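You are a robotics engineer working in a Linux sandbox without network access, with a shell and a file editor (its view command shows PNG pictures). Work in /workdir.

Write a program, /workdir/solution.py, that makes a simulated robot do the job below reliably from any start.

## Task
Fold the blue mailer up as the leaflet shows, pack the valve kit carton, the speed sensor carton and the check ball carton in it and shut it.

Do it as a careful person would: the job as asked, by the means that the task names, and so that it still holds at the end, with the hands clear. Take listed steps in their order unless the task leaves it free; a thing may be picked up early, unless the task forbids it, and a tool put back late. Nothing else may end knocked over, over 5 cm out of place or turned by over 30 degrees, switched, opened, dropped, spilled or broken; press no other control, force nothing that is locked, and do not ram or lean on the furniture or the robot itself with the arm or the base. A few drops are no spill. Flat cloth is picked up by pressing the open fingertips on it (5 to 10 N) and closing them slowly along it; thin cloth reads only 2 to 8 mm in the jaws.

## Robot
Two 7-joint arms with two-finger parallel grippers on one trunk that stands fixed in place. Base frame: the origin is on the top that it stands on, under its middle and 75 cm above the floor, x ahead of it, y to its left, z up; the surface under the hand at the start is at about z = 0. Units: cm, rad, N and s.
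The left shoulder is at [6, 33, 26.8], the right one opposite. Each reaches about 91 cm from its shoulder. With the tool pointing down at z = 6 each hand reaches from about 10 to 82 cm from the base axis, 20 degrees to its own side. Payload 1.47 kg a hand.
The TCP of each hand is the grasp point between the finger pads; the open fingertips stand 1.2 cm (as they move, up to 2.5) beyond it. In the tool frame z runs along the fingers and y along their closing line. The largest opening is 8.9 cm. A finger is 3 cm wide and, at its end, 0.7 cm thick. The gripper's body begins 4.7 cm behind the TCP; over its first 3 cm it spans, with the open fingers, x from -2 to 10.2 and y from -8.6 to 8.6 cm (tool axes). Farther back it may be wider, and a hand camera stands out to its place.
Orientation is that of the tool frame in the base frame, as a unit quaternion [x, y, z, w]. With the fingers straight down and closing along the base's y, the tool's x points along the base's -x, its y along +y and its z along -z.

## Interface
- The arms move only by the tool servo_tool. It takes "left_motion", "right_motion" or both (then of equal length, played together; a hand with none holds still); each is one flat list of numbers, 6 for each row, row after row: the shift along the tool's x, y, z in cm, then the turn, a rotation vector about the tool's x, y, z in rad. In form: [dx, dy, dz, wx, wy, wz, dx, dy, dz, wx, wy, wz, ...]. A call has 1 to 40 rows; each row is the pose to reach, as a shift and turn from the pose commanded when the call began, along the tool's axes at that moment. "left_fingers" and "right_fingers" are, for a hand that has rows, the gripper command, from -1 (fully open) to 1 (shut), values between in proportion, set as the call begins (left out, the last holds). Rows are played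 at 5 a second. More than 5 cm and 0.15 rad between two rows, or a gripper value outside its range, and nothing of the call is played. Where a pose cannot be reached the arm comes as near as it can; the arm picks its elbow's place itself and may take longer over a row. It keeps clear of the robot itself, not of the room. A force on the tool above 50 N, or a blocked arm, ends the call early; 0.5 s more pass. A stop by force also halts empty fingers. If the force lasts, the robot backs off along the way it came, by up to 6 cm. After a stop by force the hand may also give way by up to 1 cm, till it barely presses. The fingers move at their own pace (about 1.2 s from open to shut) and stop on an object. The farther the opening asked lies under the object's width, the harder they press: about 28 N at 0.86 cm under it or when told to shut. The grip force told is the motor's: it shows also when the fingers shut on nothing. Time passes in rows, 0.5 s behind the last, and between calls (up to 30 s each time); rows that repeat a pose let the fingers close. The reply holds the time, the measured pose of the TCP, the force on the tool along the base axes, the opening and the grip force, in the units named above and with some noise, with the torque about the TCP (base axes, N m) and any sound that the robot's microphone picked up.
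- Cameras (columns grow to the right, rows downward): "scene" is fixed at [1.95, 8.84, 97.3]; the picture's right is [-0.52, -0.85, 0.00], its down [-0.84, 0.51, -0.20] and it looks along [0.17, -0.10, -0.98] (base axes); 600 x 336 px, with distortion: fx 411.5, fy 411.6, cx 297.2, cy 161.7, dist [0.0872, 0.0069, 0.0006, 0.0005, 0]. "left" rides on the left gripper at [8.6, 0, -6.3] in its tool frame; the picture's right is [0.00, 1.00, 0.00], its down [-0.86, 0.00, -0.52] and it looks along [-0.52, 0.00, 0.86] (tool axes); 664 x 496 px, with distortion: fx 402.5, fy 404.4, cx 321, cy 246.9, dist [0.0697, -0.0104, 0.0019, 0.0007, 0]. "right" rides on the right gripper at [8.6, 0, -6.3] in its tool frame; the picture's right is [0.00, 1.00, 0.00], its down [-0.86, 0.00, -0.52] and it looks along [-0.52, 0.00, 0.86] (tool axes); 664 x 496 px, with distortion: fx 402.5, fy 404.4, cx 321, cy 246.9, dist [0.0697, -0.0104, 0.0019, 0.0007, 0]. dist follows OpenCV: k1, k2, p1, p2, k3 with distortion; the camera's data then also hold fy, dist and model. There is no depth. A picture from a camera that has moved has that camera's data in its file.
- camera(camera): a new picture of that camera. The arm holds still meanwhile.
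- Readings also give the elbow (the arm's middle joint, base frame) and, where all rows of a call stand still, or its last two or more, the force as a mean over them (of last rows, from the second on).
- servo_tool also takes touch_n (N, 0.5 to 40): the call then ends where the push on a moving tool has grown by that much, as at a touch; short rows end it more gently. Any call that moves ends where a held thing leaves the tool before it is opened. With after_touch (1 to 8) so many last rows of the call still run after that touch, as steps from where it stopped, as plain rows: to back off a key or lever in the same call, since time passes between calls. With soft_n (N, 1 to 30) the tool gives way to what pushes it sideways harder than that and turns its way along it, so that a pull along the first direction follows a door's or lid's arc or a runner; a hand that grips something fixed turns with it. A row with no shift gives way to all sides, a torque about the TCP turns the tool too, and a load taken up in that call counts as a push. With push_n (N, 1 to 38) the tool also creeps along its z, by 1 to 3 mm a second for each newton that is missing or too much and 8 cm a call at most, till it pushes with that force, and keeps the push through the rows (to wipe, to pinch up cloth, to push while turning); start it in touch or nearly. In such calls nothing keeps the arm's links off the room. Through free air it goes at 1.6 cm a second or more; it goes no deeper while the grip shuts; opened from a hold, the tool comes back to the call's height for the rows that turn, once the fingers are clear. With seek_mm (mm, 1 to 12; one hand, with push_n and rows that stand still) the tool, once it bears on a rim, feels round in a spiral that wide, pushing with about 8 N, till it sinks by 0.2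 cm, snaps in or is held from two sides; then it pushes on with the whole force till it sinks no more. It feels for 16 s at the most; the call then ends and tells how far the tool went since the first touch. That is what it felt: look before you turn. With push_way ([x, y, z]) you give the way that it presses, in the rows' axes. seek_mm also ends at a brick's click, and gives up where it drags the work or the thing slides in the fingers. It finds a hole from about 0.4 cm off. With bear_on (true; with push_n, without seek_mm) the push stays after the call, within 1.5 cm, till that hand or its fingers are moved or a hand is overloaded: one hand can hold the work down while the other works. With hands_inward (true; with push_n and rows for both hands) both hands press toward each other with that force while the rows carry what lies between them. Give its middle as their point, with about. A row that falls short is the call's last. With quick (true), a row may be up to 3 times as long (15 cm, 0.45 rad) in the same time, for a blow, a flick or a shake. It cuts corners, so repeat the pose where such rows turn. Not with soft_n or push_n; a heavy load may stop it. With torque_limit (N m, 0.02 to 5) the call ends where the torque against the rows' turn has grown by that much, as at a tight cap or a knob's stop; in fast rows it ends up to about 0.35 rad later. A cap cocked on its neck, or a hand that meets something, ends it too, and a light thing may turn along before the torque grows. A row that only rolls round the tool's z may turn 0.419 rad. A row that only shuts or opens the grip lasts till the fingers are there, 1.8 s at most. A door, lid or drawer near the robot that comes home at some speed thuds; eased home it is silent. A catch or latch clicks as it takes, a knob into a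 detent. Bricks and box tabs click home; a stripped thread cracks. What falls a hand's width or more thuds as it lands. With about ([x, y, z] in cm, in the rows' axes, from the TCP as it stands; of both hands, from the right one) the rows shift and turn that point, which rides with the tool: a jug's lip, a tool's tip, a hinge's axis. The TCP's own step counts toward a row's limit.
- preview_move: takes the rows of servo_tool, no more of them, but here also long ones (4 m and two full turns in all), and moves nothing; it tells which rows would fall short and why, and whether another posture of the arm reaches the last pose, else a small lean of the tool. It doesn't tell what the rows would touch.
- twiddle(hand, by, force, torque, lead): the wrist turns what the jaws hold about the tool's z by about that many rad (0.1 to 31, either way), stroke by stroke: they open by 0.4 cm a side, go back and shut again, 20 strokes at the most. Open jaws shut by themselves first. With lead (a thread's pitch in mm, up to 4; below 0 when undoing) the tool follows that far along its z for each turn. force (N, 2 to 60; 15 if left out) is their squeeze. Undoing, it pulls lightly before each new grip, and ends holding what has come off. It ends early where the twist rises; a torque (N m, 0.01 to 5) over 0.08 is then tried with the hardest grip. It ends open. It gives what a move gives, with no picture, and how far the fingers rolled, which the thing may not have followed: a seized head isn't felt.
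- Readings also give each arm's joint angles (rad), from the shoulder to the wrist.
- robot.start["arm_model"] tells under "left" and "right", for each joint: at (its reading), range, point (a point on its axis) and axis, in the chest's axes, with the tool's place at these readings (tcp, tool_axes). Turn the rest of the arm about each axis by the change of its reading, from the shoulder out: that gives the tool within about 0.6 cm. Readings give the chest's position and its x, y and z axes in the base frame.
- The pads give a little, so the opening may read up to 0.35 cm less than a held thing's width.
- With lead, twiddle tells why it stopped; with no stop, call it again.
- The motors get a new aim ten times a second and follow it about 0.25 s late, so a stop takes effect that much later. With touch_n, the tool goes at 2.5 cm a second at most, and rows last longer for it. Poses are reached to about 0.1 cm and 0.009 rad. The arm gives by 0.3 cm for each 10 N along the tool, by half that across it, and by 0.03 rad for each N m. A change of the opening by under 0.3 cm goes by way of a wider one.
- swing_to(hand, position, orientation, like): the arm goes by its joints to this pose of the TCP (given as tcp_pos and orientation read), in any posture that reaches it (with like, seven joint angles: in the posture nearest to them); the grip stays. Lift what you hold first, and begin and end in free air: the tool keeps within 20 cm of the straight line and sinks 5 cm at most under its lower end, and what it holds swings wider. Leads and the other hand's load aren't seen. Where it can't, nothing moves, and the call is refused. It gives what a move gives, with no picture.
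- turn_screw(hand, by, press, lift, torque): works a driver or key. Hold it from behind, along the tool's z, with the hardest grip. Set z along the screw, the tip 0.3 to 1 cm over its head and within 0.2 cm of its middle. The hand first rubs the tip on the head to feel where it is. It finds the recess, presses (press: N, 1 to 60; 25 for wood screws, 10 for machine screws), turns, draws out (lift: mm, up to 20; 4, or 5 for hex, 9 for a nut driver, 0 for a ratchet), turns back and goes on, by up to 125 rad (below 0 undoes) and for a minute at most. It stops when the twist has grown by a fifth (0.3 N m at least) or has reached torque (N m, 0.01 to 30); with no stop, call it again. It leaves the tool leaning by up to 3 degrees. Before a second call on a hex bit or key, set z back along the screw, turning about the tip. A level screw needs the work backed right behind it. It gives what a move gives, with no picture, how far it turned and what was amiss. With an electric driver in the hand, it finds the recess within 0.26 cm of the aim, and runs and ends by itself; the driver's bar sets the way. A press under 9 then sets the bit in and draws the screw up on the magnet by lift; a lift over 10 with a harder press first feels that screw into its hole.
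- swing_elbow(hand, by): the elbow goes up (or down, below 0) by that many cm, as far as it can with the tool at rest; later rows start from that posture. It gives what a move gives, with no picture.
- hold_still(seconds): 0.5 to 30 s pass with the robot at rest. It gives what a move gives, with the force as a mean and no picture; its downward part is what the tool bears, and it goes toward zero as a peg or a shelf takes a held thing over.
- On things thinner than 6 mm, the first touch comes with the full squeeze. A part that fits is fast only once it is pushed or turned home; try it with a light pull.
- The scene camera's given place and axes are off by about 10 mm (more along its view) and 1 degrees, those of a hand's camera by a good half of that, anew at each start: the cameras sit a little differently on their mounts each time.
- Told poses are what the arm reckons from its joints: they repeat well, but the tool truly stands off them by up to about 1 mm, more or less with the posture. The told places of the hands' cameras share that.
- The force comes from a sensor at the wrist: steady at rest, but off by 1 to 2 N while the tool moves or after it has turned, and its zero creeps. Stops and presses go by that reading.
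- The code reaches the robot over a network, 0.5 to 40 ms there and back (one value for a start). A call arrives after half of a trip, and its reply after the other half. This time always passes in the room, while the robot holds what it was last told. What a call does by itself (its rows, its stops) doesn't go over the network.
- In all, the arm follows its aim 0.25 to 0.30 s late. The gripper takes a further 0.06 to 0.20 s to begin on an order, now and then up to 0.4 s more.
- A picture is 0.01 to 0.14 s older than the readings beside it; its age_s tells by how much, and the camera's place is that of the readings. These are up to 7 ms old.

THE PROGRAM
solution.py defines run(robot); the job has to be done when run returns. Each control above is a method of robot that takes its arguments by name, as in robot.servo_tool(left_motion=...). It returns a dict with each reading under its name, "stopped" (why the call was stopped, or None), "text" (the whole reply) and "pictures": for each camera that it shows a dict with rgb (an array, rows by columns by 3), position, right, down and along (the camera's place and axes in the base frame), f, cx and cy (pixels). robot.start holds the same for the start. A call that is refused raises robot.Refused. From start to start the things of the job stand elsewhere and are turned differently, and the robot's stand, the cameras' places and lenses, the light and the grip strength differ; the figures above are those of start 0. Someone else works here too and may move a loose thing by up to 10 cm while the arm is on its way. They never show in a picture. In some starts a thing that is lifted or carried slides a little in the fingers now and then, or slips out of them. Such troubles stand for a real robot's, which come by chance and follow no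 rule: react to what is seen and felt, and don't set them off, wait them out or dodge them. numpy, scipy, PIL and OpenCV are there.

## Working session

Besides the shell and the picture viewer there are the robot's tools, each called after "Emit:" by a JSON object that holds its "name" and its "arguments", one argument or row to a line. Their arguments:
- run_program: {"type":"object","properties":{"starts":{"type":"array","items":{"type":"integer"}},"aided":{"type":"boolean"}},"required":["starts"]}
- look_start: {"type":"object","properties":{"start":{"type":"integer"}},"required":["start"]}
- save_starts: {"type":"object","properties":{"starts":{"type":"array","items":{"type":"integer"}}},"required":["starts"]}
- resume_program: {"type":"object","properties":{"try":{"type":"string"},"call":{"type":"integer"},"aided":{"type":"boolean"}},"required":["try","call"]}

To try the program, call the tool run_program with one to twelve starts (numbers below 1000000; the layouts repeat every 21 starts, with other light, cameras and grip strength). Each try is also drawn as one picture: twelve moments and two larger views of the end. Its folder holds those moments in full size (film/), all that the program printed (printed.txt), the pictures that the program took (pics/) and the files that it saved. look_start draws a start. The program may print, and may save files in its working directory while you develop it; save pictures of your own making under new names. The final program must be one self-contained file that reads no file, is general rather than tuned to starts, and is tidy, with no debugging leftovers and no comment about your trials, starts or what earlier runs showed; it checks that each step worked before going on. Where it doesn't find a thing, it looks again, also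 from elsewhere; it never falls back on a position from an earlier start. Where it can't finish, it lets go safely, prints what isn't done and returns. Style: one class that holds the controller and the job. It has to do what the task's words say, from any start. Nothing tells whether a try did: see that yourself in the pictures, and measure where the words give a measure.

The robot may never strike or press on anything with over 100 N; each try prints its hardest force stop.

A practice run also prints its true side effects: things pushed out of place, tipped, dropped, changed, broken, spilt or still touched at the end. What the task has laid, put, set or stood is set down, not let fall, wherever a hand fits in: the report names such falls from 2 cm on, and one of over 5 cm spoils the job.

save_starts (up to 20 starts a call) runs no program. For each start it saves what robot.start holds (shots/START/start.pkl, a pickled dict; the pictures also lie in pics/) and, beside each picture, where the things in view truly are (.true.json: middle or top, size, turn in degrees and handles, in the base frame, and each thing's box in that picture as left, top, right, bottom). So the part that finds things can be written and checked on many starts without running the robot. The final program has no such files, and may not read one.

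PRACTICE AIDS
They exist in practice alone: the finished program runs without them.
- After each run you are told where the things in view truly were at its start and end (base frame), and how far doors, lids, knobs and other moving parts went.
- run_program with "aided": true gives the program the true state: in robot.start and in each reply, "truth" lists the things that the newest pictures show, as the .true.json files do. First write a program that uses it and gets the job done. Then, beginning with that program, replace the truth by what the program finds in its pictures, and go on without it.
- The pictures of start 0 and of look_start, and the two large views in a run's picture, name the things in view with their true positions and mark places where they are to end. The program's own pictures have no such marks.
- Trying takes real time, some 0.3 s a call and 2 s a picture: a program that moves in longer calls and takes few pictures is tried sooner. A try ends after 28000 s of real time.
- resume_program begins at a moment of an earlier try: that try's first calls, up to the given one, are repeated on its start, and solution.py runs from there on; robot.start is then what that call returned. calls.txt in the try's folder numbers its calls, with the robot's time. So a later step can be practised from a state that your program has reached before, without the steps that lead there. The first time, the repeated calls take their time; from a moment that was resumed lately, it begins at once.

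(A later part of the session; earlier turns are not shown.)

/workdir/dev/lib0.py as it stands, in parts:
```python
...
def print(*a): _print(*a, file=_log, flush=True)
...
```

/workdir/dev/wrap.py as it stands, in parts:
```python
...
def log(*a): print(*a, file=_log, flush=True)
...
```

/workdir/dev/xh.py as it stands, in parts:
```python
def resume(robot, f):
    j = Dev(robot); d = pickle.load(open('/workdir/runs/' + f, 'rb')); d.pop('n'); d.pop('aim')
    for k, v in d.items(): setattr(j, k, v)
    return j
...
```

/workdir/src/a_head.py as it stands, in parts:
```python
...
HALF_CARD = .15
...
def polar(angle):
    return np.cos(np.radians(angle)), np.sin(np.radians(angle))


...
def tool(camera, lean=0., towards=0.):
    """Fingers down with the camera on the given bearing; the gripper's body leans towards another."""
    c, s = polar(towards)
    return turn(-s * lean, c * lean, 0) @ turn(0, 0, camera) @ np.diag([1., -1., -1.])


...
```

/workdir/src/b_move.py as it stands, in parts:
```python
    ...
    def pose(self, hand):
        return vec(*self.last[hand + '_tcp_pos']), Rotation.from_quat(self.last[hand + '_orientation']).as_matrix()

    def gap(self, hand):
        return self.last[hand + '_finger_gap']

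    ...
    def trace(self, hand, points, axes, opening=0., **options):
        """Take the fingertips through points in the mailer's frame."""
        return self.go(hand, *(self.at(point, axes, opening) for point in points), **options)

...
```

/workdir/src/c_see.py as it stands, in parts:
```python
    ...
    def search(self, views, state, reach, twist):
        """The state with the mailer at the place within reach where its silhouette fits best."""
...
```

```bash
cd /workdir && sed -n 112,130p runs/083_start82/calls.txt | cut -c1-260; echo; dev/c 083 82 5; dev/c 083 83 5; grep -h "passed its limit" runs/07[1-9]*/log.txt runs/08*/log.txt | cut -c1-250; cat dev/wrap.py
```

```text
112 223.0 s servo_tool
113 224.7 s servo_tool
114 229.2 s servo_tool
115 232.8 s servo_tool
116 234.1 s servo_tool
117 235.1 s servo_tool
118 237.2 s servo_tool
119 239.2 s servo_tool
120 241.1 s servo_tool
121 241.1 s camera
122 245.7 s servo_tool
123 250.8 s servo_tool
124 256.7 s servo_tool
125 257.5 s servo_tool
126 264.0 s servo_tool
127 265.2 s servo_tool
128 265.2 s camera
129 268.1 s servo_tool
130 269.2 s servo_tool

===== 5 fold the back wall call 121 t 241.1 18:07:05
 122 trace l [20.28 -4.96 16.55] F [0 0 -1] g 0.0 
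 123 fold_back_wall l [2.06 -5.01 4.25] F [2 -1 1] g 0.0 
 124 fold_back_wall l [1.05 -5.17 3.05] F [2 0 7] g 0.0 STOP27 TOUCH
 125 fold_back_wall l [1.37 -4.99 4.42] F [0 0 1] g 0.0 ERR 0.4/0 
 126 fold_back_wall l [1.95 14 26.01] F [0 0 0] g 0.0 
 127 look l [-1.03 17.01 18.99] F [0 0 0] g 0.0 
* 128 locate OK [135 5] [23.94 1.29 3.53] err [-0.01 0.08] front 80/78, back 83?, lid 0/1?, flap 5/4?, Lfe -5, Lbe -11/-10, Rfe -2
 129 lift r [-0.42 -20.18 11.31] F [0 0 0] g 7.96 ERR 0.5/1 
===== 5 fold the back wall call 111 t 226.9 18:06:45
 112 trace l [20.25 -5.02 16.49] F [0 0 0] g 0.0 
 113 fold_back_wall l [1.98 -5.04 4.24] F [2 -1 1] g 0.0 
 114 fold_back_wall l [1.03 -5.27 3.04] F [0 1 7] g 0.0 STOP28 TOUCH
 115 fold_back_wall l [1.62 -5.2 4.42] F [-1 0 2] g 0.0 
 116 fold_back_wall l [1.73 14.01 26.01] F [0 1 0] g 0.0 
 117 look l [-0.84 17 18.93] F [0 1 0] g 0.0 
* 118 locate OK [115 12] [20.79 1.74 2.6] err [0.1 0.11] front 78, back 84/84?, lid 2/1?, flap 5/4?, Lfe -0, Lbe -12/-12, Rfe -27/
 119 lift r [3.17 -20.96 11.31] F [0 0 0] g 8.0 ERR 0.4/1 
  226 grip:236<pinch:308 r [ 0.9  -8.37  4.89] F [-0. -4.  5.] g 0.99   stopped in row 2 (right hand): the force on the tool passed its limit at 50 N (the readings are from after the
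!!!!! Trouble('stopped in row 2 (right hand): the force on the tool passed its limit at 50 N (the readings are from after the stop); the commanded pose is now the measured one') 
  115 trace:304<fold_front_wall:1082 l [-1.89 -5.18  3.43] F [-0.  1.  5.] g 0.0   stopped in row 16 (right hand): the force on the tool passed its limit at 50 N (the readings are from after th
  106 trace:304<fold_front_wall:1082 l [-2.02 -5.1   3.67] F [-1.  0.  5.] g 0.0   stopped in row 14 (right hand): the force on the tool passed its limit at 50 N (the readings are from after th


# ---- dev wrapper
import json as _json, sys as _sys, time as _time, traceback as _tb
np.set_printoptions(precision=2, suppress=True, linewidth=220)
_log = open('log.txt', 'w')
def log(*a): print(*a, file=_log, flush=True)
def _short(n):
    n = n.replace('blue mailer ', '').replace('tuck ', '').replace('lid wing', 'wing').replace('wall top', 'strip').replace(' wall', '').replace(' carton', '')
    return n
class Spy:
    def __init__(s, robot): s.r = robot; s.start = robot.start; s.Refused = robot.Refused; s.n = 0; s.T = {}; s.job = None; s.fresh = []
    def __getattr__(s, name):
        f = getattr(s.r, name)
        def call(**kw):
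            s.n += 1
            r = f(**kw)
            t = r.get('truth')
            if name == 'camera':
                s.fresh = []
                if t:
                    t = t['things'] if isinstance(t, dict) else t
                    for x in t: s.T[_short(x['name'])] = x; s.fresh.append(_short(x['name']))
                _json.dump({'truth': t, 'state': {k: float(v) for k, v in s.job.state.items()}}, open('t%03d.json' % s.n, 'w'))
            elif name in ('servo_tool', 'swing_to'):
                fr = _sys._getframe(1); names = []
                while fr:
                    if fr.f_code.co_name not in ('play', 'go', 'by', 'run', '<module>') and 'self' in fr.f_locals and isinstance(fr.f_locals['self'], MailerJob): names.append('%s:%d' % (fr.f_code.co_name, fr.f_lineno))
                    fr = fr.f_back
                o, M = s.job.frame()
                for h in SIDE:
                    if h + '_motion' not in kw and kw.get('hand') != h: continue
                    p = vec(*r[h + '_tcp_pos']); R = Rotation.from_quat(r[h + '_orientation']).as_matrix(); g = r[h + '_finger_gap']
                    err = ''
                    if h + '_motion' in kw:
                        a, A = s.job.aim[h]; m = kw[h + '_motion'][-6:]; e = np.linalg.norm(a + A @ m[:3] - p)
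                        er = np.degrees(np.linalg.norm(Rotation.from_matrix(R.T @ A @ Rotation.from_rotvec(m[3:]).as_matrix()).as_rotvec()))
                        if (e > .35 or er > 2) and not r['stopped'] and 'push_n' not in kw: err = 'ERR %.1f/%.0f J%s' % (e, er, vec(*r[h + '_joint angles']))
                    extra = [l[:160] for l in r['text'].split('\n') if not l.startswith(('stop', 't:', 'left_', 'right_', 'chest', 'left joints', 'right joints', 'truth'))]
                    log(' ', s.n, '<'.join(names[:2]), h[0], np.round(M.T @ (p + R @ fingertip(g) - o), 2), 'F', np.round(M.T @ vec(*r[h + '_ft_force']), 0), 'g', g, err,
                        ('J%s' % np.round(vec(*r[h + '_joint angles']), 1)) if names and names[0].startswith(('travel', 'settle', 'look')) else '',
                        (r['stopped'] or '').replace('the force on the tool changed by as much as', 'TOUCH')[:110], *extra)
            return r
        return call
_PIV = {'flap': (22.16, 0), 'lid': (11.7, 0), 'back': (5.4, 0), 'front': (-5.4, 0)}
for _h, _s in SIDE.items():
    _PIV.update({_h + ' outer': (0, 9.3 * _s), _h + ' inner': (0, 16.32 * _s), _h + ' strip': (0, 15.64 * _s), _h + ' wing': (16.78, 8.2 * _s), _h + ' back ear': (8.62, 9 * _s), _h + ' front ear': (-8.62, 9 * _s)})
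def _ab(n): return n.replace('left ', 'L').replace('right ', 'R').replace('front ear', 'fe').replace('back ear', 'be')
class Dev(MailerJob):
    scene = False
    def __init__(s, robot):
        spy = Spy(robot); spy.job = s; MailerJob.__init__(s, spy); s.fresh = set()
    def picture(s, hand):
        v = MailerJob.picture(s, hand); s.fresh |= set(s.robot.fresh); return v
    peek = ('fold_wings_and_flap', 'tuck_flap', 'press_lid', 'fold_first_side')
    def play(s, *a, **k):
        r = MailerJob.play(s, *a, **k); fr = _sys._getframe(1)
        while fr.f_code.co_name in ('play', 'go', 'by', 'trace', 'grip', 'pinch', 'lift', 'push'): fr = fr.f_back
        if fr.f_code.co_name in s.peek and s.robot.T:
            s.robot.camera(camera='scene'); T = s.robot.T
            b = T.get('blue mailer') if 'blue mailer' in s.robot.fresh else None
            log('      ~', b and (b['centre'], b['yaw']), ', '.join('%s %.0f' % (_ab(n), T[n]['now']) for n in s.robot.fresh if n in ('lid', 'flap', 'back', 'front', 'left wing', 'right wing')))
        return r
    def report(s, tag, views, ok):
        T = s.robot.T; st = s.state; e = []; a = []
        if s.scene and T: s.robot.r.camera  # noqa
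        for n in list(PANELS)[1:]:
            t = T.get(n) if n in s.fresh else None
            if t and n in ('front', 'back') or t and n.endswith('outer') or t and not st['back']:
                e.append(s.local(s.place(st, [list(PANELS).index(n)], vec(*_PIV[n], 0)[None])[0]) - s.local(vec(*t['pivot'])))
            if st[n] or (t and abs(t['now']) > 3): a.append('%s %.0f%s%s' % (_ab(n), st[n], '/%.0f' % t['now'] if t else '', '' if s.seen.get(n, 0) > 3 else '?'))
        log('*', s.robot.n, tag, 'OK' if ok else 'FAILED', s.agreement(views, st).sum(1).astype(int), vec(st['x'], st['y'], st['yaw']), 'err', np.mean(e, 0)[:2] if e else '', ', '.join(a)); s.fresh = set()
    def locate(s, views, creases):
        ok = MailerJob.locate(s, views, creases); s.report('locate', views, ok); return ok
    def calibrate(s, views):
        ok = MailerJob.calibrate(s, views); s.report('calibrate %s' % vec(*(s.state[n] for h in SIDE for n in MOUNT[h])), views, ok); return ok
    def note_cartons(s, views):
        r = MailerJob.note_cartons(s, views); T = s.robot.T
        log('*', s.robot.n, 'cartons', *['%s %s %.0f m%.2f%s %s' % (n[:5], c['place'], c['yaw'], c['misfit'], ' SIDE' * int(c['size'][2] > 2), 'e%.1f z%.1f' % (np.linalg.norm(c['place'] - T[n]['centre'][:2]), T[n]['centre'][2]) if n in T else '') for n, c in s.cartons.items() if n in r]); return r
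    def steps(s):
        def wrapped(k, name, f):
            def g():
                log('=====', k, name, 'call', s.robot.n, 't', s.last['t'], _time.strftime('%T'))
                pickle.dump({k: getattr(s, k) for k in ('state', 'cartons', 'packed', 'seen', 'aim', 'locked')} | {'n': s.robot.n + s.n0}, open('step%02d.pkl' % k, 'wb'))
                try: f()
                except BaseException as e: log('!!!!!', repr(e), _tb.format_exc() if not isinstance(e, Trouble) else ''); raise
            return name, g
        return [wrapped(k, *x) for k, x in enumerate(MailerJob.steps(s))][s.first:s.stop]
    first, stop, n0 = 0, None, 0
import pickle
```

```bash
cd /workdir && for d in runs/071_* runs/074_* runs/083_*; do s=${d##*start}; r=${d:5:3}; echo "$r $s $(dev/c $r $s 4 200 | grep -m1 'STOP' | cut -c1-90) | $(dev/c $r $s 3 | grep push | tail -1 | cut -c1-70)"; done
```

```text
071 43  108 trace l [-1.84 -5.1 2.85] F [-3 2 7] g 0.0 STOP26 TOUCH |  99 push r [0.13 -20.37 0.24] F [-3 -10 26] g 8.44 
071 46  118 trace l [-1.95 -5.05 3.1] F [-4 3 6] g 0.0 STOP22 TOUCH |  109 push r [0.06 -20.35 0.25] F [-3 -8 24] g 8.32 
071 53  134 trace l [-1.99 -4.91 3.15] F [-4 2 6] g 0.0 STOP20 TOUCH |  125 push r [0.17 -20.29 0.24] F [-3 -6 27] g 8.55 
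071 54  93 trace l [-2.02 -4.99 3.11] F [-4 3 7] g 0.0 STOP20 TOUCH |  84 push r [0.14 -20.2 0.22] F [-4 -6 26] g 8.44 
071 55  133 trace l [-1.76 -5.02 3.04] F [-3 2 6] g 0.0 STOP22 TOUCH |  124 push r [0.2 -20.28 0.22] F [-4 -8 25] g 8.44 
071 56  105 trace l [-1.83 -5.02 3.15] F [-4 3 6] g 0.0 STOP22 TOUCH |  96 push r [0.18 -20.3 0.23] F [-4 -8 26] g 8.36 
071 57  106 trace l [-1.89 -5.01 3.26] F [-4 2 7] g 0.0 STOP21 TOUCH |  97 push r [0.11 -20.27 0.21] F [-4 -6 25] g 8.76 
071 58  94 trace l [-1.78 -5.1 3.04] F [-4 2 8] g 0.0 STOP24 TOUCH |  85 push r [0.13 -20.33 0.24] F [-4 -6 26] g 8.48 
071 59  105 trace l [-1.9 -5.01 2.87] F [-5 3 9] g 0.0 STOP25 TOUCH |  96 push r [0.25 -20.21 0.26] F [-4 -6 27] g 8.44 
071 60  106 trace l [-2.01 -5.06 3.17] F [-5 2 6] g 0.0 STOP21 TOUCH |  97 push r [0.17 -20.27 0.25] F [-5 -5 25] g 8.37 
071 61  106 trace l [-2.02 -5.03 3.11] F [-5 3 7] g 0.0 STOP20 TOUCH |  97 push r [0.16 -20.29 0.24] F [-4 -7 27] g 8.39 
071 62  123 trace l [-1.87 -4.94 3.12] F [-5 3 6] g 0.0 STOP22 TOUCH |  114 push r [0.12 -20.21 0.23] F [-3 -8 26] g 8.36 
074 63  121 trace l [-1.52 -5.16 2.73] F [-4 2 6] g 0.0 STOP28 TOUCH |  112 push r [0.22 -20.24 0.14] F [-5 -6 27] g 8.47 
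074 64  118 trace l [-1.87 -4.89 3.2] F [-4 2 6] g 0.0 STOP21 TOUCH |  109 push r [0.09 -20.26 0.22] F [-4 -6 25] g 8.55 
074 65  108 trace l [-1.67 -5.12 2.81] F [-4 3 8] g 0.0 STOP25 TOUCH |  99 push r [0.26 -20.29 0.29] F [-4 -5 26] g 8.32 
074 66  95 trace l [-1.35 -5.16 2.22] F [-3 2 6] g 0.0 STOP31 TOUCH |  86 push r [0.16 -20.23 0.24] F [-4 -5 25] g 8.28 
074 67  122 trace l [-1.99 -4.88 3.18] F [-4 2 7] g 0.0 STOP20 TOUCH |  113 push r [0.17 -20.17 0.2] F [-3 -6 24] g 8.6 
074 68  106 trace l [-1.66 -5.04 2.9] F [-5 3 9] g 0.0 STOP24 TOUCH |  97 push r [0.11 -20.23 0.22] F [-4 -7 24] g 8.28 
074 69  117 trace l [-2.04 -5.17 3.1] F [-4 3 6] g 0.0 STOP21 TOUCH |  108 push r [0.15 -20.27 0.22] F [-3 -8 26] g 8.47 
074 70  107 trace l [-1.86 -5.01 3.12] F [-5 2 6] g 0.0 STOP21 TOUCH |  98 push r [0.08 -20.31 0.23] F [-5 -6 27] g 8.36 
074 71  93 trace l [-1.44 -5.06 2.89] F [-4 3 8] g 0.0 STOP27 TOUCH |  84 push r [0.07 -20.25 0.26] F [-4 -7 26] g 8.32 
074 72  94 trace l [-1.78 -4.96 3.13] F [-5 2 6] g 0.0 STOP22 TOUCH |  85 push r [0.08 -20.31 0.2] F [-4 -7 26] g 8.53 
074 73  93 trace l [-1.55 -5.01 2.77] F [-5 3 8] g 0.0 STOP27 TOUCH |  84 push r [0.14 -20.27 0.23] F [-4 -6 26] g 8.4 
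074 74  117 trace l [-1.73 -5.05 3.06] F [-5 3 8] g 0.0 STOP23 TOUCH |  108 push r [0.21 -20.24 0.25] F [-5 -6 25] g 8.32 
083 75  127 trace l [-1.87 -5.12 3.2] F [-5 2 7] g 0.0 STOP22 TOUCH |  118 push r [0.16 -20.32 0.21] F [-4 -8 26] g 8.37 
083 76  106 trace l [-1.76 -5.02 2.86] F [-5 3 9] g 0.0 STOP25 TOUCH |  97 push r [0.15 -20.23 0.27] F [-5 -6 26] g 8.36 
083 77  122 trace l [-1.02 -5.16 2.14] F [-4 2 7] g 0.0 STOP31 TOUCH |  113 push r [0.24 -20.18 0.24] F [-3 -8 26] g 8.53 
083 78  106 trace l [-1.98 -5.18 3.16] F [-5 3 7] g 0.0 STOP21 TOUCH |  97 push r [0.1 -20.32 0.22] F [-2 -9 26] g 8.69 
083 79  95 trace l [-1.64 -5.04 2.85] F [-4 1 7] g 0.0 STOP25 TOUCH |  86 push r [0.14 -20.28 0.22] F [-3 -7 26] g 8.47 
083 80  105 trace l [-1.98 -5.18 3.09] F [-5 3 6] g 0.0 STOP21 TOUCH |  96 push r [0.12 -20.19 0.19] F [-5 -5 25] g 8.51 
083 81  123 trace l [-2.02 -5.01 3.15] F [-5 2 6] g 0.0 STOP19 TOUCH |  114 push r [0.16 -20.26 0.22] F [-4 -6 27] g 8.64 
083 82  115 trace l [-1.89 -5.18 3.43] F [0 1 5] g 0.0 STOP16 the force on the tool passed its li |  106 push r [0.08 -20.32 0.25] F [-4 -8 26] g 8.49 
083 83  106 trace l [-2.02 -5.1 3.67] F [-1 0 5] g 0.0 STOP14 the force on the tool passed its li |  97 push r [0.15 -20.23 0.21] F [-4 -8 26] g 8.36 
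083 84  121 trace l [-1.76 -5.03 2.91] F [-5 3 9] g 0.0 STOP24 TOUCH |  112 push r [0.14 -20.27 0.24] F [-4 -7 25] g 8.45 
083 85  107 trace l [-1.72 -4.95 2.72] F [-5 3 8] g 0.0 STOP26 TOUCH |  98 push r [0.15 -20.35 0.26] F [-4 -8 27] g 8.4 
083 86  107 trace l [-1.6 -5.11 2.89] F [-5 3 8] g 0.0 STOP25 TOUCH head pan, tilt: [-0.026, 1.09 |  98 push r [0.2 -20.2 0.26] F [-4 -7 26] g 8.52 head pan, tilt: [-0.02
```

```bash
cd /workdir && dev/c 083 75 14 150 | grep -v '~' ; dev/c 083 78 14 150; cat runs/083_start*/printed.txt
```

```text
===== 14 shut the lid call 379 t 786.0 18:17:58
 380 shut_lid r [0.05 -14 13.99] F [0 0 -1] g 6.03 
 381 trace r [0.07 -10.4 7.41] F [1 0 0] g 6.03 
 382 lift r [0.07 -10.39 6.32] F [0 0 1] g 6.03 STOP9 TOUCH
 383 push r [0.09 -10.3 6.23] F [-4 -5 16] g 6.15 
 384 tuck_flap l [-0.97 0.07 12.48] F [-1 -1 3] g 4.65 
 386 tuck_flap l [-0.95 0.05 10.67] F [-2 0 3] g 5.79 
 388 tuck_flap l [-0.87 0.03 9.98] F [-3 1 3] g 5.85 
 390 tuck_flap l [-1.65 -0.02 8.13] F [-1 -1 1] g 7.2 
 392 grip l [-1.82 -0.01 8.7] F [-1 0 1] g 8.88 
 393 shut_lid l [-1.83 2.13 21.68] F [0 0 0] g 8.88 
 394 shut_lid r [0.05 -10.45 7.49] F [0 0 0] g 5.88 STOP3 LEFT
 395 shut_lid r [-0.02 -22.05 17.24] F [0 0 0] g 5.97 
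 396 look l [-3.04 11.1 22.06] F [0 0 0] g 8.88 
* 397 locate OK [110 3] [25.23 -0.42 -1.28] err [-0.01 -0.17] front 91?, back 91?, lid 29/30, flap 66/66, Lfe 90/90?, Lbe 90?, Lwing 95/94, Louter 90/
 398 shut_lid r [-0.03 -13.95 14.08] F [0 0 0] g 6.0 
 399 trace r [-0.02 -10.27 7.45] F [0 0 0] g 5.97 
 400 lift r [-0.04 -10.3 6.29] F [0 0 1] g 6.0 STOP10 TOUCH
 401 push r [0.08 -10.14 6.21] F [-5 -3 15] g 6.15 
 402 tuck_flap l [-2.18 0.03 20.85] F [0 0 0] g 5.67 
 404 tuck_flap l [-0.35 0.08 11.66] F [-2 1 1] g 5.76 
 406 tuck_flap l [-0.63 0.02 10.12] F [-2 0 4] g 5.85 
 408 tuck_flap l [-1.45 0 7.89] F [1 -2 2] g 5.85 
 410 press_lid l [-2.44 0.19 7.57] F [-1 0 0] g 5.55 STOP5 LEFT
 411 press_lid l [-2.6 -0.18 7.63] F [0 1 3] g 5.73 ERR 0.4/1 
 414 lift l [-2.33 -0.23 6.65] F [0 1 3] g 5.73 STOP8 TOUCH 
 415 shut_lid l [-2.55 1.84 19.63] F [0 0 0] g 5.67 
 416 shut_lid r [0.01 -10.62 7.84] F [0 0 0] g 6.15 STOP3 LEFT
 417 shut_lid r [-0.12 -21.98 17.32] F [0 0 0] g 5.97 
 418 look l [-3.11 11.03 21.21] F [0 0 0] g 5.67 
* 419 locate OK [119 1] [25.43 -0.27 -1.07] err [0.03 -0.12] front 91?, back 92?, lid 93/91, flap 89, Lfe 90/90?, Lbe 90?, Lwing 95/94?, Louter 90/90,
 420 grip l [-3.24 10.83 21.43] F [0 0 0] g 6.69 
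 421 lift l [-3.25 10.82 26.15] F [0 0 0] g 6.69 
 422 grip r [-0.38 -22.11 17.55] F [0 0 0] g 6.96 
 423 lift r [-0.39 -22.07 26.19] F [0 0 1] g 6.96 
end 843.5 18:19:35
===== 14 shut the lid call 355 t 746.1 18:17:00
 356 shut_lid r [-0.05 -14.09 13.97] F [0 0 1] g 6.05 
 357 trace r [-0.09 -10.36 7.39] F [0 0 0] g 6.05 
 358 lift r [0.05 -10.37 6.36] F [0 -1 1] g 6.05 STOP9 TOUCH
 359 push r [0.08 -10.23 6.33] F [-3 -4 14] g 6.12 
 360 tuck_flap l [-0.82 -0.11 12.7] F [0 0 5] g 4.75 ERR 0.4/0 
 ~ ([25.4, 0.1, 0.2], -90.0) Rwing 95, lid 30, Lwing 94, front 90, back 91
 362 tuck_flap l [-0.99 0 10.67] F [-1 0 5] g 5.88 
 ~ ([25.4, 0.1, 0.2], -90.0) Rwing 95, lid 37, Lwing 94, front 90, back 91
 364 tuck_flap l [-0.85 0.02 10.07] F [-1 -1 6] g 5.93 
 ~ ([25.4, 0.1, 0.2], -90.0) Rwing 95, lid 40, Lwing 94, front 90, back 91
 366 tuck_flap l [-1.63 0.02 7.85] F [0 -1 3] g 5.95 
 ~ ([25.4, 0.1, 0.2], -90.0) Rwing 95, lid 59, front 90, Lwing 94, back 91
 368 press_lid l [-2.35 0.2 7.79] F [0 1 0] g 5.64 STOP5 LEFT
 369 press_lid l [-2.71 -0.07 7.57] F [0 2 4] g 5.69 
 ~ ([25.5, 0.2, 0.2], -91.0) lid 83, Rwing 95, front 90, Lwing 94, back 91
 ~ ([25.5, 0.2, 0.2], -91.0) lid 83, Rwing 95, front 90, Lwing 94, back 91
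 372 lift l [-2.48 -0.25 6.63] F [-1 0 2] g 5.69 STOP8 TOUCH 
 373 shut_lid l [-2.67 1.86 19.5] F [0 0 0] g 5.64 
 374 shut_lid r [-0.07 -10.68 7.71] F [0 0 0] g 5.52 STOP3 LEFT
 375 shut_lid r [-0.05 -22.05 17.34] F [0 0 0] g 6.0 
 376 look l [-3.04 11.02 21.28] F [0 0 0] g 5.64 
* 377 locate OK [118 0] [25.48 0.13 -0.59] err [-0.07 -0.02] front 92?, back 92?, lid 93/91, flap 89, Lfe 90/90?, Lbe 90?, Lwing 95/94?, Louter 90/90,
 378 grip l [-3.24 11.15 21.48] F [0 0 0] g 6.65 
 379 lift l [-3.23 11.13 26.09] F [0 0 0] g 6.65 
 380 grip r [-0.13 -21.88 17.53] F [0 0 0] g 7.01 
 381 lift r [-0.12 -21.87 26.18] F [0 0 0] g 7.01 
end 778.9 18:17:48
```

View /workdir/runs/083_start78/film.png

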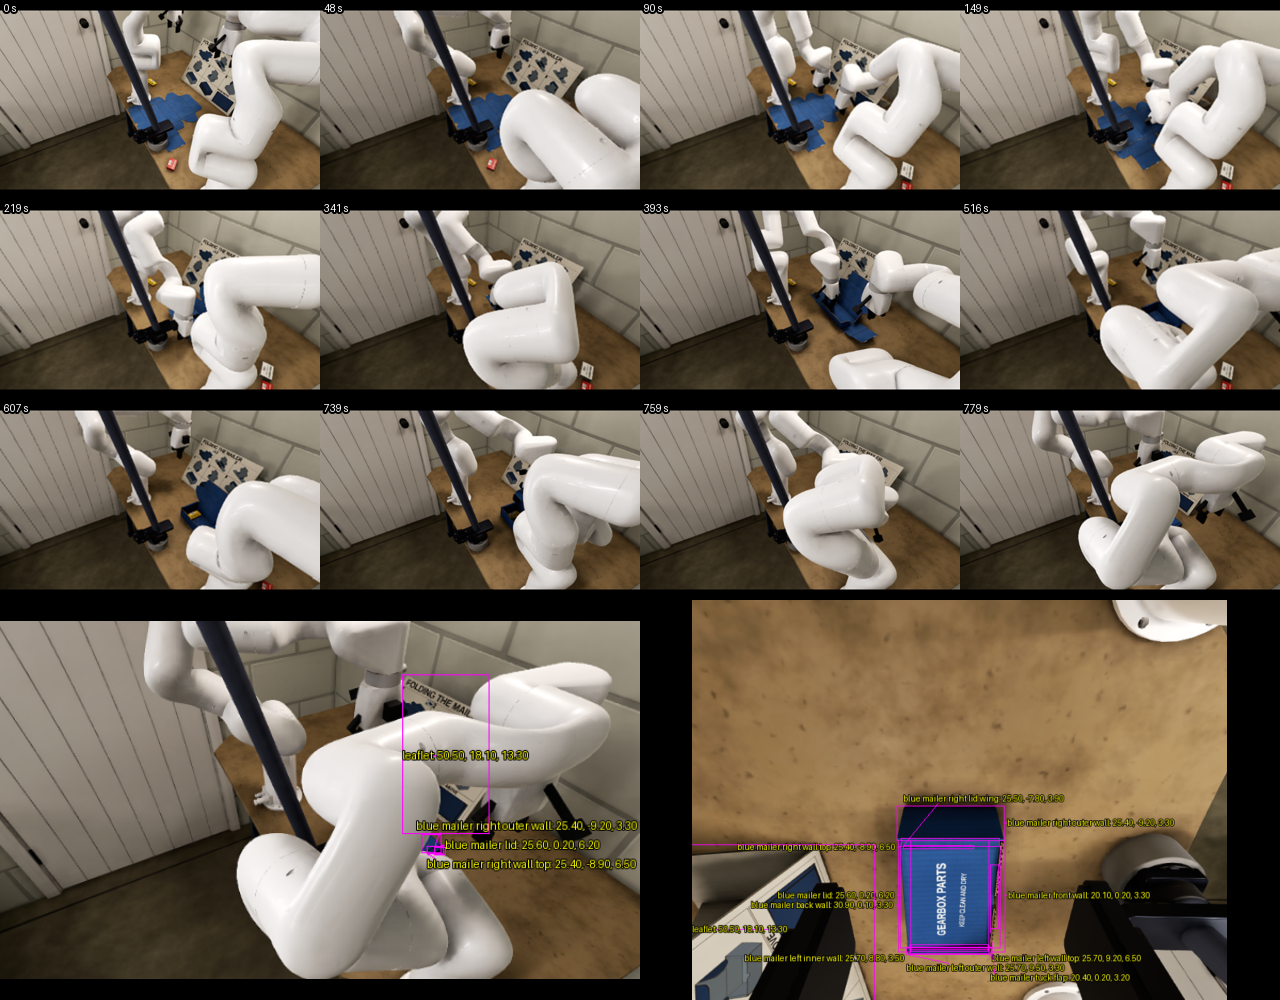

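```bash
cd /workdir && for k in 9 10 11 12 13; do dev/c 071 57 $k 140 | grep -v '^ ~' | grep '=====\|^\*\|!!!\|STOP' ; done | tail -50; ls runs/071_start57/*.pkl | tail -3
```

```text
===== 9 fold the left side wall call 196 t 421.8 15:23:32
* 209 locate OK [86 2] [28.6 -4.84 -0.5] err [0.01 0.06] front 83/86?, back 85/84?, lid -3/0?, flap 5?, Lfe 78, Lbe 75, Louter 25, Rfe 90/90
 216 tuck_side l [-0.03 7.2 2.9] F [0 -1 -1] g 4.35 STOP6 LEFT
 224 lift l [0.01 8.85 6.87] F [-1 0 2] g 0.0 STOP7 TOUCH heard: click, click
* 231 locate OK [116 4] [25.03 -0.11 0.12] err [0.1 -0.01] front 85/86, back 86/85?, lid -1/0?, flap 5/4?, Lfe 90?, Lbe 90?, Louter 90, Lstr
===== 10 pack the valve kit carton call 232 t 500.5 15:25:32
* 237 cartons
* 239 cartons valve [18.77 43.8] 101 m0.04 e0.2 z0.9
 244 lift l [9.63 35.14 0.94] F [0 0 0] g 3.6 STOP6 TOUCH 
* 248 cartons
* 250 cartons
* 252 cartons valve [34.66 34.93] 119 m0.03 e0.1 z0.9
 258 lift l [0.37 2.51 0.72] F [0 0 0] g 3.6 STOP10 TOUCH
* 267 cartons
===== 11 pack the speed sensor carton call 268 t 574.8 15:26:59
* 272 cartons speed [33.26 -33.42] 29 m0.01 e0.1 z0.9
 274 pick r [8.09 -33.27 1.05] F [0 1 1] g 6.44 STOP7 TOUCH
* 278 cartons check [27.16 -37.86] 30 m0.04 e0.2 z0.8 speed [35.65 -38.87] 31 m0.02 e0.1 z0.9
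* 280 cartons speed [35.69 -38.79] 30 m0.01 e0.0 z0.9
 285 transport r [0.45 -8.6 7.88] F [0 2 1] g 3.16 STOP23 LEFT
* 290 cartons speed [25.55 -14.74] 180 m0.02 e0.2 z0.9
* 292 cartons speed [25.5 -14.67] 180 m0.01 e0.1 z0.9
 294 pick r [0.27 -14.64 2.06] F [0 0 0] g 6.35 STOP6 TOUCH
* 298 cartons speed [25.44 -14.73] 180 m0.02 e0.1 z0.9
 300 pick r [0.55 -14.67 1.94] F [0 -1 0] g 6.35 STOP7 TOUCH
* 304 cartons speed [25.49 -14.67] 180 m0.02 e0.1 z0.9
 309 lift r [0.46 -2.42 0.44] F [0 0 0] g 3.8 STOP11 TOUCH
* 318 cartons speed [25.57 -5.49] 179 m0.01 e0.1 z0.9
===== 12 pack the check ball carton call 319 t 683.4 15:28:41
* 321 cartons check [27.11 -37.97] 30 m0.04 e0.1 z0.8
 326 lift r [0.38 0.1 0.47] F [0 -1 0] g 3.39 STOP11 TOUCH
* 330 cartons check [25.42 0.02] -1 m0.02 e0.0 z0.8 speed [25.6 -5.5] 179 m0.01 e0.1 z0.9
===== 13 fold the wings and the flap call 331 t 713.0 15:29:16
* 335 locate FAILED [0 120] [25.03 -0.11 0.12] err [9.41 -7.9] front 85/86, back 86/85?, lid -1/1?, flap 5/4?, Lfe 90/89?, Lbe 90/89?, Loute
* 337 locate FAILED [0 128] [25.03 -0.11 0.12] err [7.44 -9.02] front 85/86, back 86/85?, lid -1/1?, flap 5/4?, Lfe 90/89?, Lbe 90/89?, Lout
* 339 locate FAILED [0 101] [25.03 -0.11 0.12] err [7.44 -9.02] front 85/86, back 86/85?, lid -1/1?, flap 5/4?, Lfe 90/89?, Lbe 90/89?, Lout
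!!!!! Trouble('the mailer is not to be found') 
runs/071_start57/step11.pkl
runs/071_start57/step12.pkl
runs/071_start57/step13.pkl
```

```bash
cd /workdir && cat > tmp/mv.py <<'E'
import json,glob,sys,re,numpy as np
# jumps of the mailer between consecutive locates that the program did not expect
for d in sorted(glob.glob('runs/07[14]_*')+glob.glob('runs/083_*')):
    prev=None; step=None; out=[]; slid=False
    for l in open(d+'/log.txt'):
        if l.startswith('====='): step=int(l.split()[1])
        if re.search(r' (slide|carry_blank|pivot)',l): slid=True
        m=re.match(r'\* (\d+) (locate|calibrate).*?(OK|FAILED) \[.*?\] \[(.*?)\]',l)
        if m and m.group(3)=='OK':
            p=np.array(m.group(4).split(),float)
            if prev is not None and not slid and (np.linalg.norm(p[:2]-prev[:2])>1.2 or abs(p[2]-prev[2])>5): out.append((step,int(m.group(1)),np.round(p-prev,1).tolist()))
            prev=p; slid=False
        elif m: out.append((step,m.group(1),'FAILED'))
    if out: print(d[5:],out)
E
python3 tmp/mv.py
```

```text
071_start43 [(8, '179', 'FAILED')]
071_start53 [(2, 89, [-1.4, -0.2, 0.7])]
071_start55 [(2, 88, [-1.3, -0.1, 0.2])]
071_start57 [(13, '335', 'FAILED'), (13, '337', 'FAILED'), (13, '339', 'FAILED')]
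071_start59 [(8, '176', 'FAILED')]
071_start62 [(2, 78, [-1.5, -0.1, 0.2])]
074_start67 [(2, 77, [-1.4, -0.1, 0.2])]
083_start75 [(2, 82, [-1.5, -0.1, 0.2])]
083_start77 [(2, 77, [-1.4, -0.1, 0.5])]
083_start81 [(2, 78, [-1.4, 0.1, 0.2])]
083_start82 [(4, 121, [3.1, 0.1, -4.6]), (5, 128, [-3.6, -0.1, 8.0]), (13, 331, [0.2, -1.2, -2.6])]
083_start83 [(4, 111, [1.3, 0.0, -3.1]), (5, 118, [-5.0, 0.5, 5.4])]
```

```bash
cd /workdir && for d in runs/071_* runs/074_* runs/083_*; do grep -H "transport.*left the tool\|lift:[0-9]*<transport.*left the tool\|thud" $d/log.txt | sed -E 's/runs\///; s/\/log.txt:/ /; s/<[^ ]*//; s/stopped in row/row/; s/\((left|right) hand\): the held thing left the tool/LEFT/; s/ +/ /g' | cut -c1-130; done; echo; for d in runs/071_* runs/074_* runs/083_*; do echo -n "${d##*start}:$(grep -c 'transport' $d/log.txt) "; done
```

```text
071_start53 267 transport:757 l [ 5.97 26.93 3. ] F [-0. 0. -0.] g 2.99 row 23 LEFT; the commanded pose is now the measured one
071_start54 256 transport:757 r [ 8.86 -33.63 2.92] F [-1. -1. 0.] g 3.2 row 7 LEFT; the commanded pose is now the measured one
071_start55 17 transport:757 r [ 16.25 -53.5 1.59] F [ 0. 0. -1.] g 3.16 row 20 LEFT; the commanded pose is now the measured one
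071_start57 285 transport:757 r [ 0.45 -8.6 7.88] F [-0. 2. 1.] g 3.16 row 23 LEFT; the commanded pose is now the measured one
074_start64 19 transport:788 r [ 8.94 -33.77 3.1 ] F [ 0. -0. 0.] g 2.81 row 7 LEFT; the commanded pose is now the measured one
074_start69 18 transport:788 r [ 19.05 -54.44 1.66] F [-1. 1. 2.] g 2.76 row 19 LEFT; the commanded pose is now the measured one
074_start69 298 transport:788 r [ 5.93 -26.13 3.01] F [-0. 0. -0.] g 2.8 row 30 LEFT; the commanded pose is now the measured one
083_start84 308 transport:790 r [ 2.66 -34.8 2.98] F [-0. 0. 0.] g 2.73 row 9 LEFT; the commanded pose is now the measured one
083_start85 252 transport:790 l [ 9.33 32.44 2.91] F [ 0. -2. 0.] g 3.0 row 34 LEFT; the commanded pose is now the measured one
083_start85 296 transport:790 r [ 1.39 -21.83 3. ] F [ 1. 3. -5.] g 3.25 row 40 LEFT; the commanded pose is now the measured one

43:8 46:22 53:29 54:25 55:11 56:27 57:29 58:17 59:8 60:22 61:22 62:25 63:12 64:25 65:22 66:23 67:26 68:23 69:29 70:27 71:22 72:4 73:22 74:26 75:22 76:22 77:27 78:26 79:18 80:27 81:22 82:22 83:22 84:29 85:36 86:22 
```

```bash
cd /workdir && cat dev/xh.py dev/xb; cat > dev/x.py <<'E'
def run(robot):
    j = resume(robot, '083_start82/step04.pkl')
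    j.state.update(x=24.51, y=1.31, yaw=.16)
    j.aim['left'] = j.pose('left')
    def wall(angle):
        (c, s), radius = polar(angle), np.interp(angle, (60, 100), (6.4, 5.8))
        height = min(radius * s - HALF_CARD * c, 6.4 * s - np.interp(angle, (50, 80, 110), (1.7, 1.2, 0)))
        return -6.9 - radius * c - HALF_CARD * s, -5, HALF_CARD + max(height, .5)
    def rep(t): log(t, 'L', j.last['left_ft_force'], 'R', j.last['right_ft_force'], j.last['right_moment'], j.last['right_tcp_pos'], j.gap('right'), j.last['stopped'])
    rep('start')
    for a in np.arange(138, 175, 3.6):
        t = j.trace('left', map(wall, (a, a + 1.2, a + 2.4)), tool(0), touch_n=33)
        rep(a)
        if t: break
    log(j.last['text'])
E
dev/xb
```

```text
def resume(robot, f):
    j = Dev(robot); d = pickle.load(open('/workdir/runs/' + f, 'rb')); d.pop('n'); d.pop('aim')
    for k, v in d.items(): setattr(j, k, v)
    return j
def truth(j, cam='right'):
    j.robot.camera(camera=cam)
    T = j.robot.T; m = T['blue mailer']; R = turn(0, 0, m['yaw'] + 90)[:2, :2]
    log('  T', m['centre'], m['yaw'], *[(n[:5], np.round((vec(*T[n]['centre'][:2]) - m['centre'][:2]) @ R, 1), T[n]['yaw']) for n in CARTONS if n in T])
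#!/bin/bash
cd /workdir; cat dev/xh.py dev/x.py > tmp/xx.py; dev/b dev tmp/xx.py
```

Emit:
{"name": "resume_program", "arguments": {
  "try": "083_start82",
  "call": 114,
  "aided": true
}}

```text
start 82: the program ran to its end; ended at 242 s after 11 calls; force stops 0; side effects: parts mailer front is still touched; parts mailer right inner is still touched; picture: runs/084_start82/film.png
truly, at the start (base frame, cm): blue mailer middle [6.1, 17.2, 0.2], turned -89.0 degrees; valve kit carton middle [27.5, 46.5, 0.9], turned -143.0 degrees; blue mailer inside top [6.5, 17.2, 0.3], turned -89.0 degrees; speed sensor carton middle [34.2, -10.1, 0.9], turned -81.0 degrees; check ball carton middle [16.0, -4.0, 0.8], turned 106.0 degrees; leaflet middle [51.0, 22.2, 13.3], turned -85.0 degrees; blue mailer tuck flap middle [31.0, 17.8, 0.2], turned to 0.0 degrees (shut 90.0, open 0.0); blue mailer right lid wing middle [23.3, 7.1, 0.2], turned to 0.0 degrees (shut 90.0, open 0.0); blue mailer left lid wing middle [22.8, 28.1, 0.2], turned to 0.0 degrees (shut 90.0, open 0.0); blue mailer lid middle [23.0, 17.6, 0.2], turned to 0.0 degrees (shut 90.0, open 0.0); blue mailer right back ear middle [14.7, 6.0, 0.2], turned to -0.0 degrees (shut 90.0, open 0.0); blue mailer left back ear middle [14.2, 28.8, 0.2], turned to -0.0 degrees (shut 90.0, open 0.0)
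truly, at the end (base frame, cm): valve kit carton middle [27.5, 46.5, 0.9], turned -143.0 degrees; speed sensor carton middle [33.2, -33.4, 0.9], turned 30.0 degrees; blue mailer right inner wall middle [24.7, -18.1, 0.2], turned to 0.4 degrees (shut 90.0, open 0.0); blue mailer right wall top middle [24.8, -14.6, 0.2], turned to -0.4 degrees (shut 90.0, open 0.0); blue mailer right front ear middle [21.8, -8.0, 3.2], turned to -78.8 degrees (shut 90.0, open 0.0); blue mailer front wall middle [22.8, 1.4, 1.0], turned to 164.8 degrees (shut 90.0, open 0.0); blue mailer right outer wall middle [24.9, -11.2, 0.2], turned to 0.0 degrees (shut 90.0, open 0.0); blue mailer back wall middle [32.4, 1.1, 2.8], turned to 55.5 degrees (shut 90.0, open 0.0); blue mailer right back ear middle [32.0, -10.2, 2.6], turned to 0.2 degrees (shut 90.0, open 0.0); blue mailer lid middle [37.1, 1.0, 9.7], turned to 0.9 degrees (shut 90.0, open 0.0); blue mailer right lid wing middle [36.8, -9.5, 9.7], turned to 0.3 degrees (shut 90.0, open 0.0); blue mailer left outer wall middle [25.5, 13.8, 0.2], turned to 0.0 degrees (shut 90.0, open 0.0); blue mailer left back ear middle [32.6, 12.5, 2.6], turned to 0.3 degrees (shut 90.0, open 0.0); blue mailer left lid wing middle [37.3, 11.5, 9.7], turned to 0.6 degrees (shut 90.0, open 0.0); blue mailer left wall top middle [25.6, 17.3, 0.2], turned to 0.0 degrees (shut 90.0, open 0.0); blue mailer tuck flap middle [41.3, 0.9, 16.5], turned to 5.1 degrees (shut 90.0, open 0.0)
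truly, parts that move: blue mailer tuck flap turns from 90 (shut) to 0 (open) degrees: 0 at the start, 0 to 88.9 on the way, 5.1 at the end; blue mailer right lid wing turns from 90 (shut) to 0 (open) degrees: 0 at the start, 0 to 0.4 on the way, 0.3 at the end; blue mailer left lid wing turns from 90 (shut) to 0 (open) degrees: 0 at the start, 0 to 0.7 on the way, 0.6 at the end; blue mailer lid turns from 90 (shut) to 0 (open) degrees: 0 at the start, 0 to 5.1 on the way, 0.9 at the end; blue mailer right back ear turns from 90 (shut) to 0 (open) degrees: -0 at the start, -0 to 0.2 on the way, 0.2 at the end; blue mailer left back ear turns from 90 (shut) to 0 (open) degrees: -0 at the start, -0 to 0.3 on the way, 0.3 at the end; blue mailer left outer wall turns from 90 (shut) to 0 (open) degrees: 0 at the start, 0 to 0.3 on the way, 0 at the end; blue mailer back wall turns from 90 (shut) to 0 (open) degrees: -0 at the start, -0 to 59.5 on the way, 55.5 at the end
```

```bash
cd /workdir && grep -v '^  ' runs/084_start82/log.txt | cut -c1-200
```

```text
start L [-3.0, 0.5, 2.0] R [-4.9, -3.4, 25.8] [-0.06, 0.46, -0.29] [24.66, -19.0, 1.58] 8.51 None
138.0 L [-4.6, 0.5, 2.6] R [-4.9, -3.0, 25.7] [-0.07, 0.43, -0.33] [24.66, -18.99, 1.58] 8.51 None
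141.6 L [-5.0, 1.0, 4.3] R [-4.8, -2.8, 25.4] [-0.07, 0.42, -0.33] [24.67, -18.98, 1.58] 8.51 None
145.2 L [-6.5, 2.4, 8.0] R [-4.8, -2.8, 25.4] [-0.06, 0.42, -0.32] [24.67, -18.98, 1.58] 8.51 None
148.79999999999998 L [-8.0, 4.5, 12.1] R [-4.7, -2.9, 25.5] [-0.05, 0.44, -0.31] [24.67, -18.98, 1.58] 8.49 None
152.39999999999998 L [-9.0, 3.5, 13.4] R [-4.9, -2.9, 25.4] [-0.05, 0.41, -0.33] [24.67, -18.98, 1.58] 8.49 None
155.99999999999997 L [-10.5, 5.2, 18.0] R [-4.8, -2.9, 25.3] [-0.03, 0.43, -0.31] [24.67, -18.97, 1.58] 8.49 None
159.59999999999997 L [-10.9, 6.9, 22.4] R [-4.8, -2.8, 25.3] [-0.05, 0.43, -0.31] [24.67, -18.97, 1.58] 8.49 None
163.19999999999996 L [-8.2, 6.0, 18.9] R [-4.7, -2.7, 25.3] [-0.06, 0.43, -0.31] [24.67, -18.97, 1.58] 8.49 None
166.79999999999995 L [-7.1, 4.1, 16.8] R [-4.7, -2.6, 25.2] [-0.08, 0.43, -0.31] [24.67, -18.97, 1.58] 8.49 None
170.39999999999995 L [-11.0, 8.6, 27.7] R [-4.7, -2.8, 25.2] [-0.05, 0.42, -0.31] [24.67, -18.97, 1.58] 8.49 None
173.99999999999994 L [-15.1, 13.3, 42.0] R [-4.8, -2.7, 24.9] [-0.08, 0.42, -0.33] [24.67, -18.97, 1.58] 8.49 None
t: 241.5
left_tcp_pos: [23.44, -3.83, 4.11]
left_orientation: [1.0, 0.004, 0.001, 0.0]
left_ft_force: [-15.1, 13.3, 42.0]
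left_moment: [0.3, -0.24, 0.14]
left_finger_gap: 0.0
left_finger_force: 21.0
left_joint angles: [-0.817, -0.414, 1.993, 2.442, 0.667, 0.632, 0.651]
left_elbow: [0.1, 19.7, 52.8]
right_tcp_pos: [24.67, -18.97, 1.58]
right_orientation: [-0.703, 0.711, 0.002, -0.001]
right_ft_force: [-4.8, -2.7, 24.9]
right_still pressing with: 26
right_moment: [-0.08, 0.42, -0.33]
right_finger_gap: 8.49
right_finger_force: 14.3
right_joint angles: [0.138, -0.284, 0.688, 3.054, 0.545, 0.36, 1.873]
right_elbow: [1.31, -30.31, 56.09]
left joints allow a turn about the tool's z of: [4.189, -2.443]
chest position: [-0.01, -0.0, 26.8]
chest axes: [[1.0, 0.0, 0.0005], [0.0, 1.0, -0.0002], [-0.0005, 0.0002, 1.0]]
```

```bash
cd /workdir && cat > dev/x.py <<'E'
def run(robot):
    j = resume(robot, '083_start82/step04.pkl')
    j.state.update(x=24.51, y=1.31, yaw=.16)
    log(j.last['text']); log(list(j.last))
E
dev/xb; ls /workdir/runs/084_start82/; sed -n 1,3p /workdir/runs/083_start82/calls.txt
```

```text
calls.txt
film
film.png
log.txt
printed.txt
solution.py
1 1.4 s servo_tool
2 4.3 s swing_to
3 6.7 s servo_tool
```

Emit:
{"name": "resume_program", "arguments": {
  "try": "083_start82",
  "call": 115
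}}

```text
start 82: the program ran to its end; ended at 233 s after 0 calls; force stops 1, the hardest at 50 N; side effects: parts mailer front is still touched; parts mailer right inner is still touched; picture: runs/085_start82/film.png
truly, at the start (base frame, cm): blue mailer middle [6.1, 17.2, 0.2], turned -89.0 degrees; valve kit carton middle [27.5, 46.5, 0.9], turned -143.0 degrees; blue mailer inside top [6.5, 17.2, 0.3], turned -89.0 degrees; speed sensor carton middle [34.2, -10.1, 0.9], turned -81.0 degrees; check ball carton middle [16.0, -4.0, 0.8], turned 106.0 degrees; leaflet middle [51.0, 22.2, 13.3], turned -85.0 degrees; blue mailer tuck flap middle [31.0, 17.8, 0.2], turned to 0.0 degrees (shut 90.0, open 0.0); blue mailer right lid wing middle [23.3, 7.1, 0.2], turned to 0.0 degrees (shut 90.0, open 0.0); blue mailer left lid wing middle [22.8, 28.1, 0.2], turned to 0.0 degrees (shut 90.0, open 0.0); blue mailer lid middle [23.0, 17.6, 0.2], turned to 0.0 degrees (shut 90.0, open 0.0); blue mailer right back ear middle [14.7, 6.0, 0.2], turned to -0.0 degrees (shut 90.0, open 0.0); blue mailer left back ear middle [14.2, 28.8, 0.2], turned to -0.0 degrees (shut 90.0, open 0.0)
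truly, at the end (base frame, cm): blue mailer middle [25.6, 1.2, 0.2], turned -92.0 degrees; valve kit carton middle [27.5, 46.5, 0.9], turned -143.0 degrees; speed sensor carton middle [33.2, -33.4, 0.9], turned 30.0 degrees; blue mailer right inner wall middle [24.8, -18.2, 0.2], turned to 0.2 degrees (shut 90.0, open 0.0); blue mailer right wall top middle [25.0, -14.7, 0.2], turned to -0.2 degrees (shut 90.0, open 0.0); blue mailer front wall middle [22.7, 1.4, 2.0], turned to 143.2 degrees (shut 90.0, open 0.0); blue mailer right front ear middle [21.8, -9.9, 2.5], turned to -17.3 degrees (shut 90.0, open 0.0); blue mailer right outer wall middle [25.1, -11.2, 0.2], turned to 0.0 degrees (shut 90.0, open 0.0); blue mailer right back ear middle [32.3, -10.4, 2.6], turned to 0.2 degrees (shut 90.0, open 0.0); blue mailer back wall middle [32.9, 0.9, 2.7], turned to 54.4 degrees (shut 90.0, open 0.0); blue mailer lid middle [37.7, 0.7, 9.6], turned to 0.6 degrees (shut 90.0, open 0.0); blue mailer right lid wing middle [37.3, -9.8, 9.6], turned to 0.3 degrees (shut 90.0, open 0.0); blue mailer left back ear middle [33.2, 12.3, 2.6], turned to 0.3 degrees (shut 90.0, open 0.0); blue mailer left lid wing middle [38.1, 11.3, 9.6], turned to 0.6 degrees (shut 90.0, open 0.0); blue mailer tuck flap middle [42.1, 0.6, 16.3], turned to 5.0 degrees (shut 90.0, open 0.0); blue mailer left inner wall middle [26.4, 20.6, 0.2], turned to 0.0 degrees (shut 90.0, open 0.0)
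truly, parts that move: blue mailer tuck flap turns from 90 (shut) to 0 (open) degrees: 0 at the start, 0 to 5 on the way, 5 at the end; blue mailer right lid wing turns from 90 (shut) to 0 (open) degrees: 0 at the start, 0 to 0.3 on the way, 0.3 at the end; blue mailer left lid wing turns from 90 (shut) to 0 (open) degrees: 0 at the start, 0 to 0.6 on the way, 0.6 at the end; blue mailer lid turns from 90 (shut) to 0 (open) degrees: 0 at the start, 0 to 1 on the way, 0.6 at the end; blue mailer right back ear turns from 90 (shut) to 0 (open) degrees: -0 at the start, -0 to 0.2 on the way, 0.2 at the end; blue mailer left back ear turns from 90 (shut) to 0 (open) degrees: -0 at the start, -0 to 0.3 on the way, 0.3 at the end; blue mailer right inner wall turns from 90 (shut) to 0 (open) degrees: 0.4 at the start, 0.2 to 0.4 on the way, 0.2 at the end; blue mailer right wall top turns from 90 (shut) to 0 (open) degrees: -0.4 at the start, -0.4 to -0.2 on the way, -0.2 at the end
```

```bash
cd /workdir && cut -c1-400 runs/085_start82/log.txt
```

```text
t: 232.8
left_tcp_pos: [22.67, -3.87, 5.85]
left_orientation: [1.0, -0.001, -0.007, 0.005]
left_ft_force: [-0.2, 0.5, 5.4]
left_moment: [0.08, 0.02, 0.0]
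left_finger_gap: 0.0
left_finger_force: 21.2
left_joint angles: [-0.71, -0.351, 1.883, 2.456, 0.595, 0.658, 0.7]
left_elbow: [0.5, 21.71, 53.8]
right_tcp_pos: [24.78, -18.94, 1.79]
right_orientation: [-0.702, 0.712, 0.001, -0.001]
right_ft_force: [-1.5, -1.4, 6.0]
right_moment: [-0.04, 0.07, 0.06]
right_finger_gap: 8.05
right_finger_force: 1.5
right_joint angles: [0.136, -0.297, 0.686, 3.051, 0.541, 0.375, 1.874]
right_elbow: [0.91, -30.28, 55.97]
left joints allow a turn about the tool's z of: [4.014, -2.618]
chest position: [-0.0, -0.0, 26.8]
chest axes: [[1.0, 0.0, 0.0001], [0.0, 1.0, 0.0], [-0.0001, 0.0, 1.0]]
stops so far: 1, the hardest at 50 N
stopped in row 16 (right hand): the force on the tool passed its limit at 50 N (the readings are from after the stop); the commanded pose is now the measured one
['stopped', 'text', 't', 'left_tcp_pos', 'left_orientation', 'left_ft_force', 'left_moment', 'left_finger_gap', 'left_finger_force', 'left_joint angles', 'left_elbow', 'right_tcp_pos', 'right_orientation', 'right_ft_force', 'right_moment', 'right_finger_gap', 'right_finger_force', 'right_joint angles', 'right_elbow', "left joints allow a turn about the tool's z of", 'chest position', 'chest axes',
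```

```bash
cd /workdir && cat runs/071_*/log.txt runs/074_*/log.txt runs/083_*/log.txt | grep "left the tool" | awk '{print $2}' | sed -E 's/:[0-9]+//g' | sort | uniq -c | sort -rn; echo; for d in runs/071_* runs/074_* runs/083_*; do grep -H "swing_lid\|slide:\|pivot:" $d/log.txt | awk '{for(i=1;i<=NF;i++) if($i=="g"){g=$(i+1)}; if (g<0.2 || (g>0.4 && g<0.85) || g>1.15) print}' | cut -c1-150; done
```

```text
     52 shut_lid
     43 take_flap
     34 lift<fold_back_wall
     27 tuck_side<fold_second_side
      8 press_lid<shut_lid
      7 transport<pack
      4 grip<let_go
      3 tuck_side<fold_first_side
      3 transport<park
      2 trace<tuck_side
      2 lift<tuck_side
      1 trace<fold_front_wall
```

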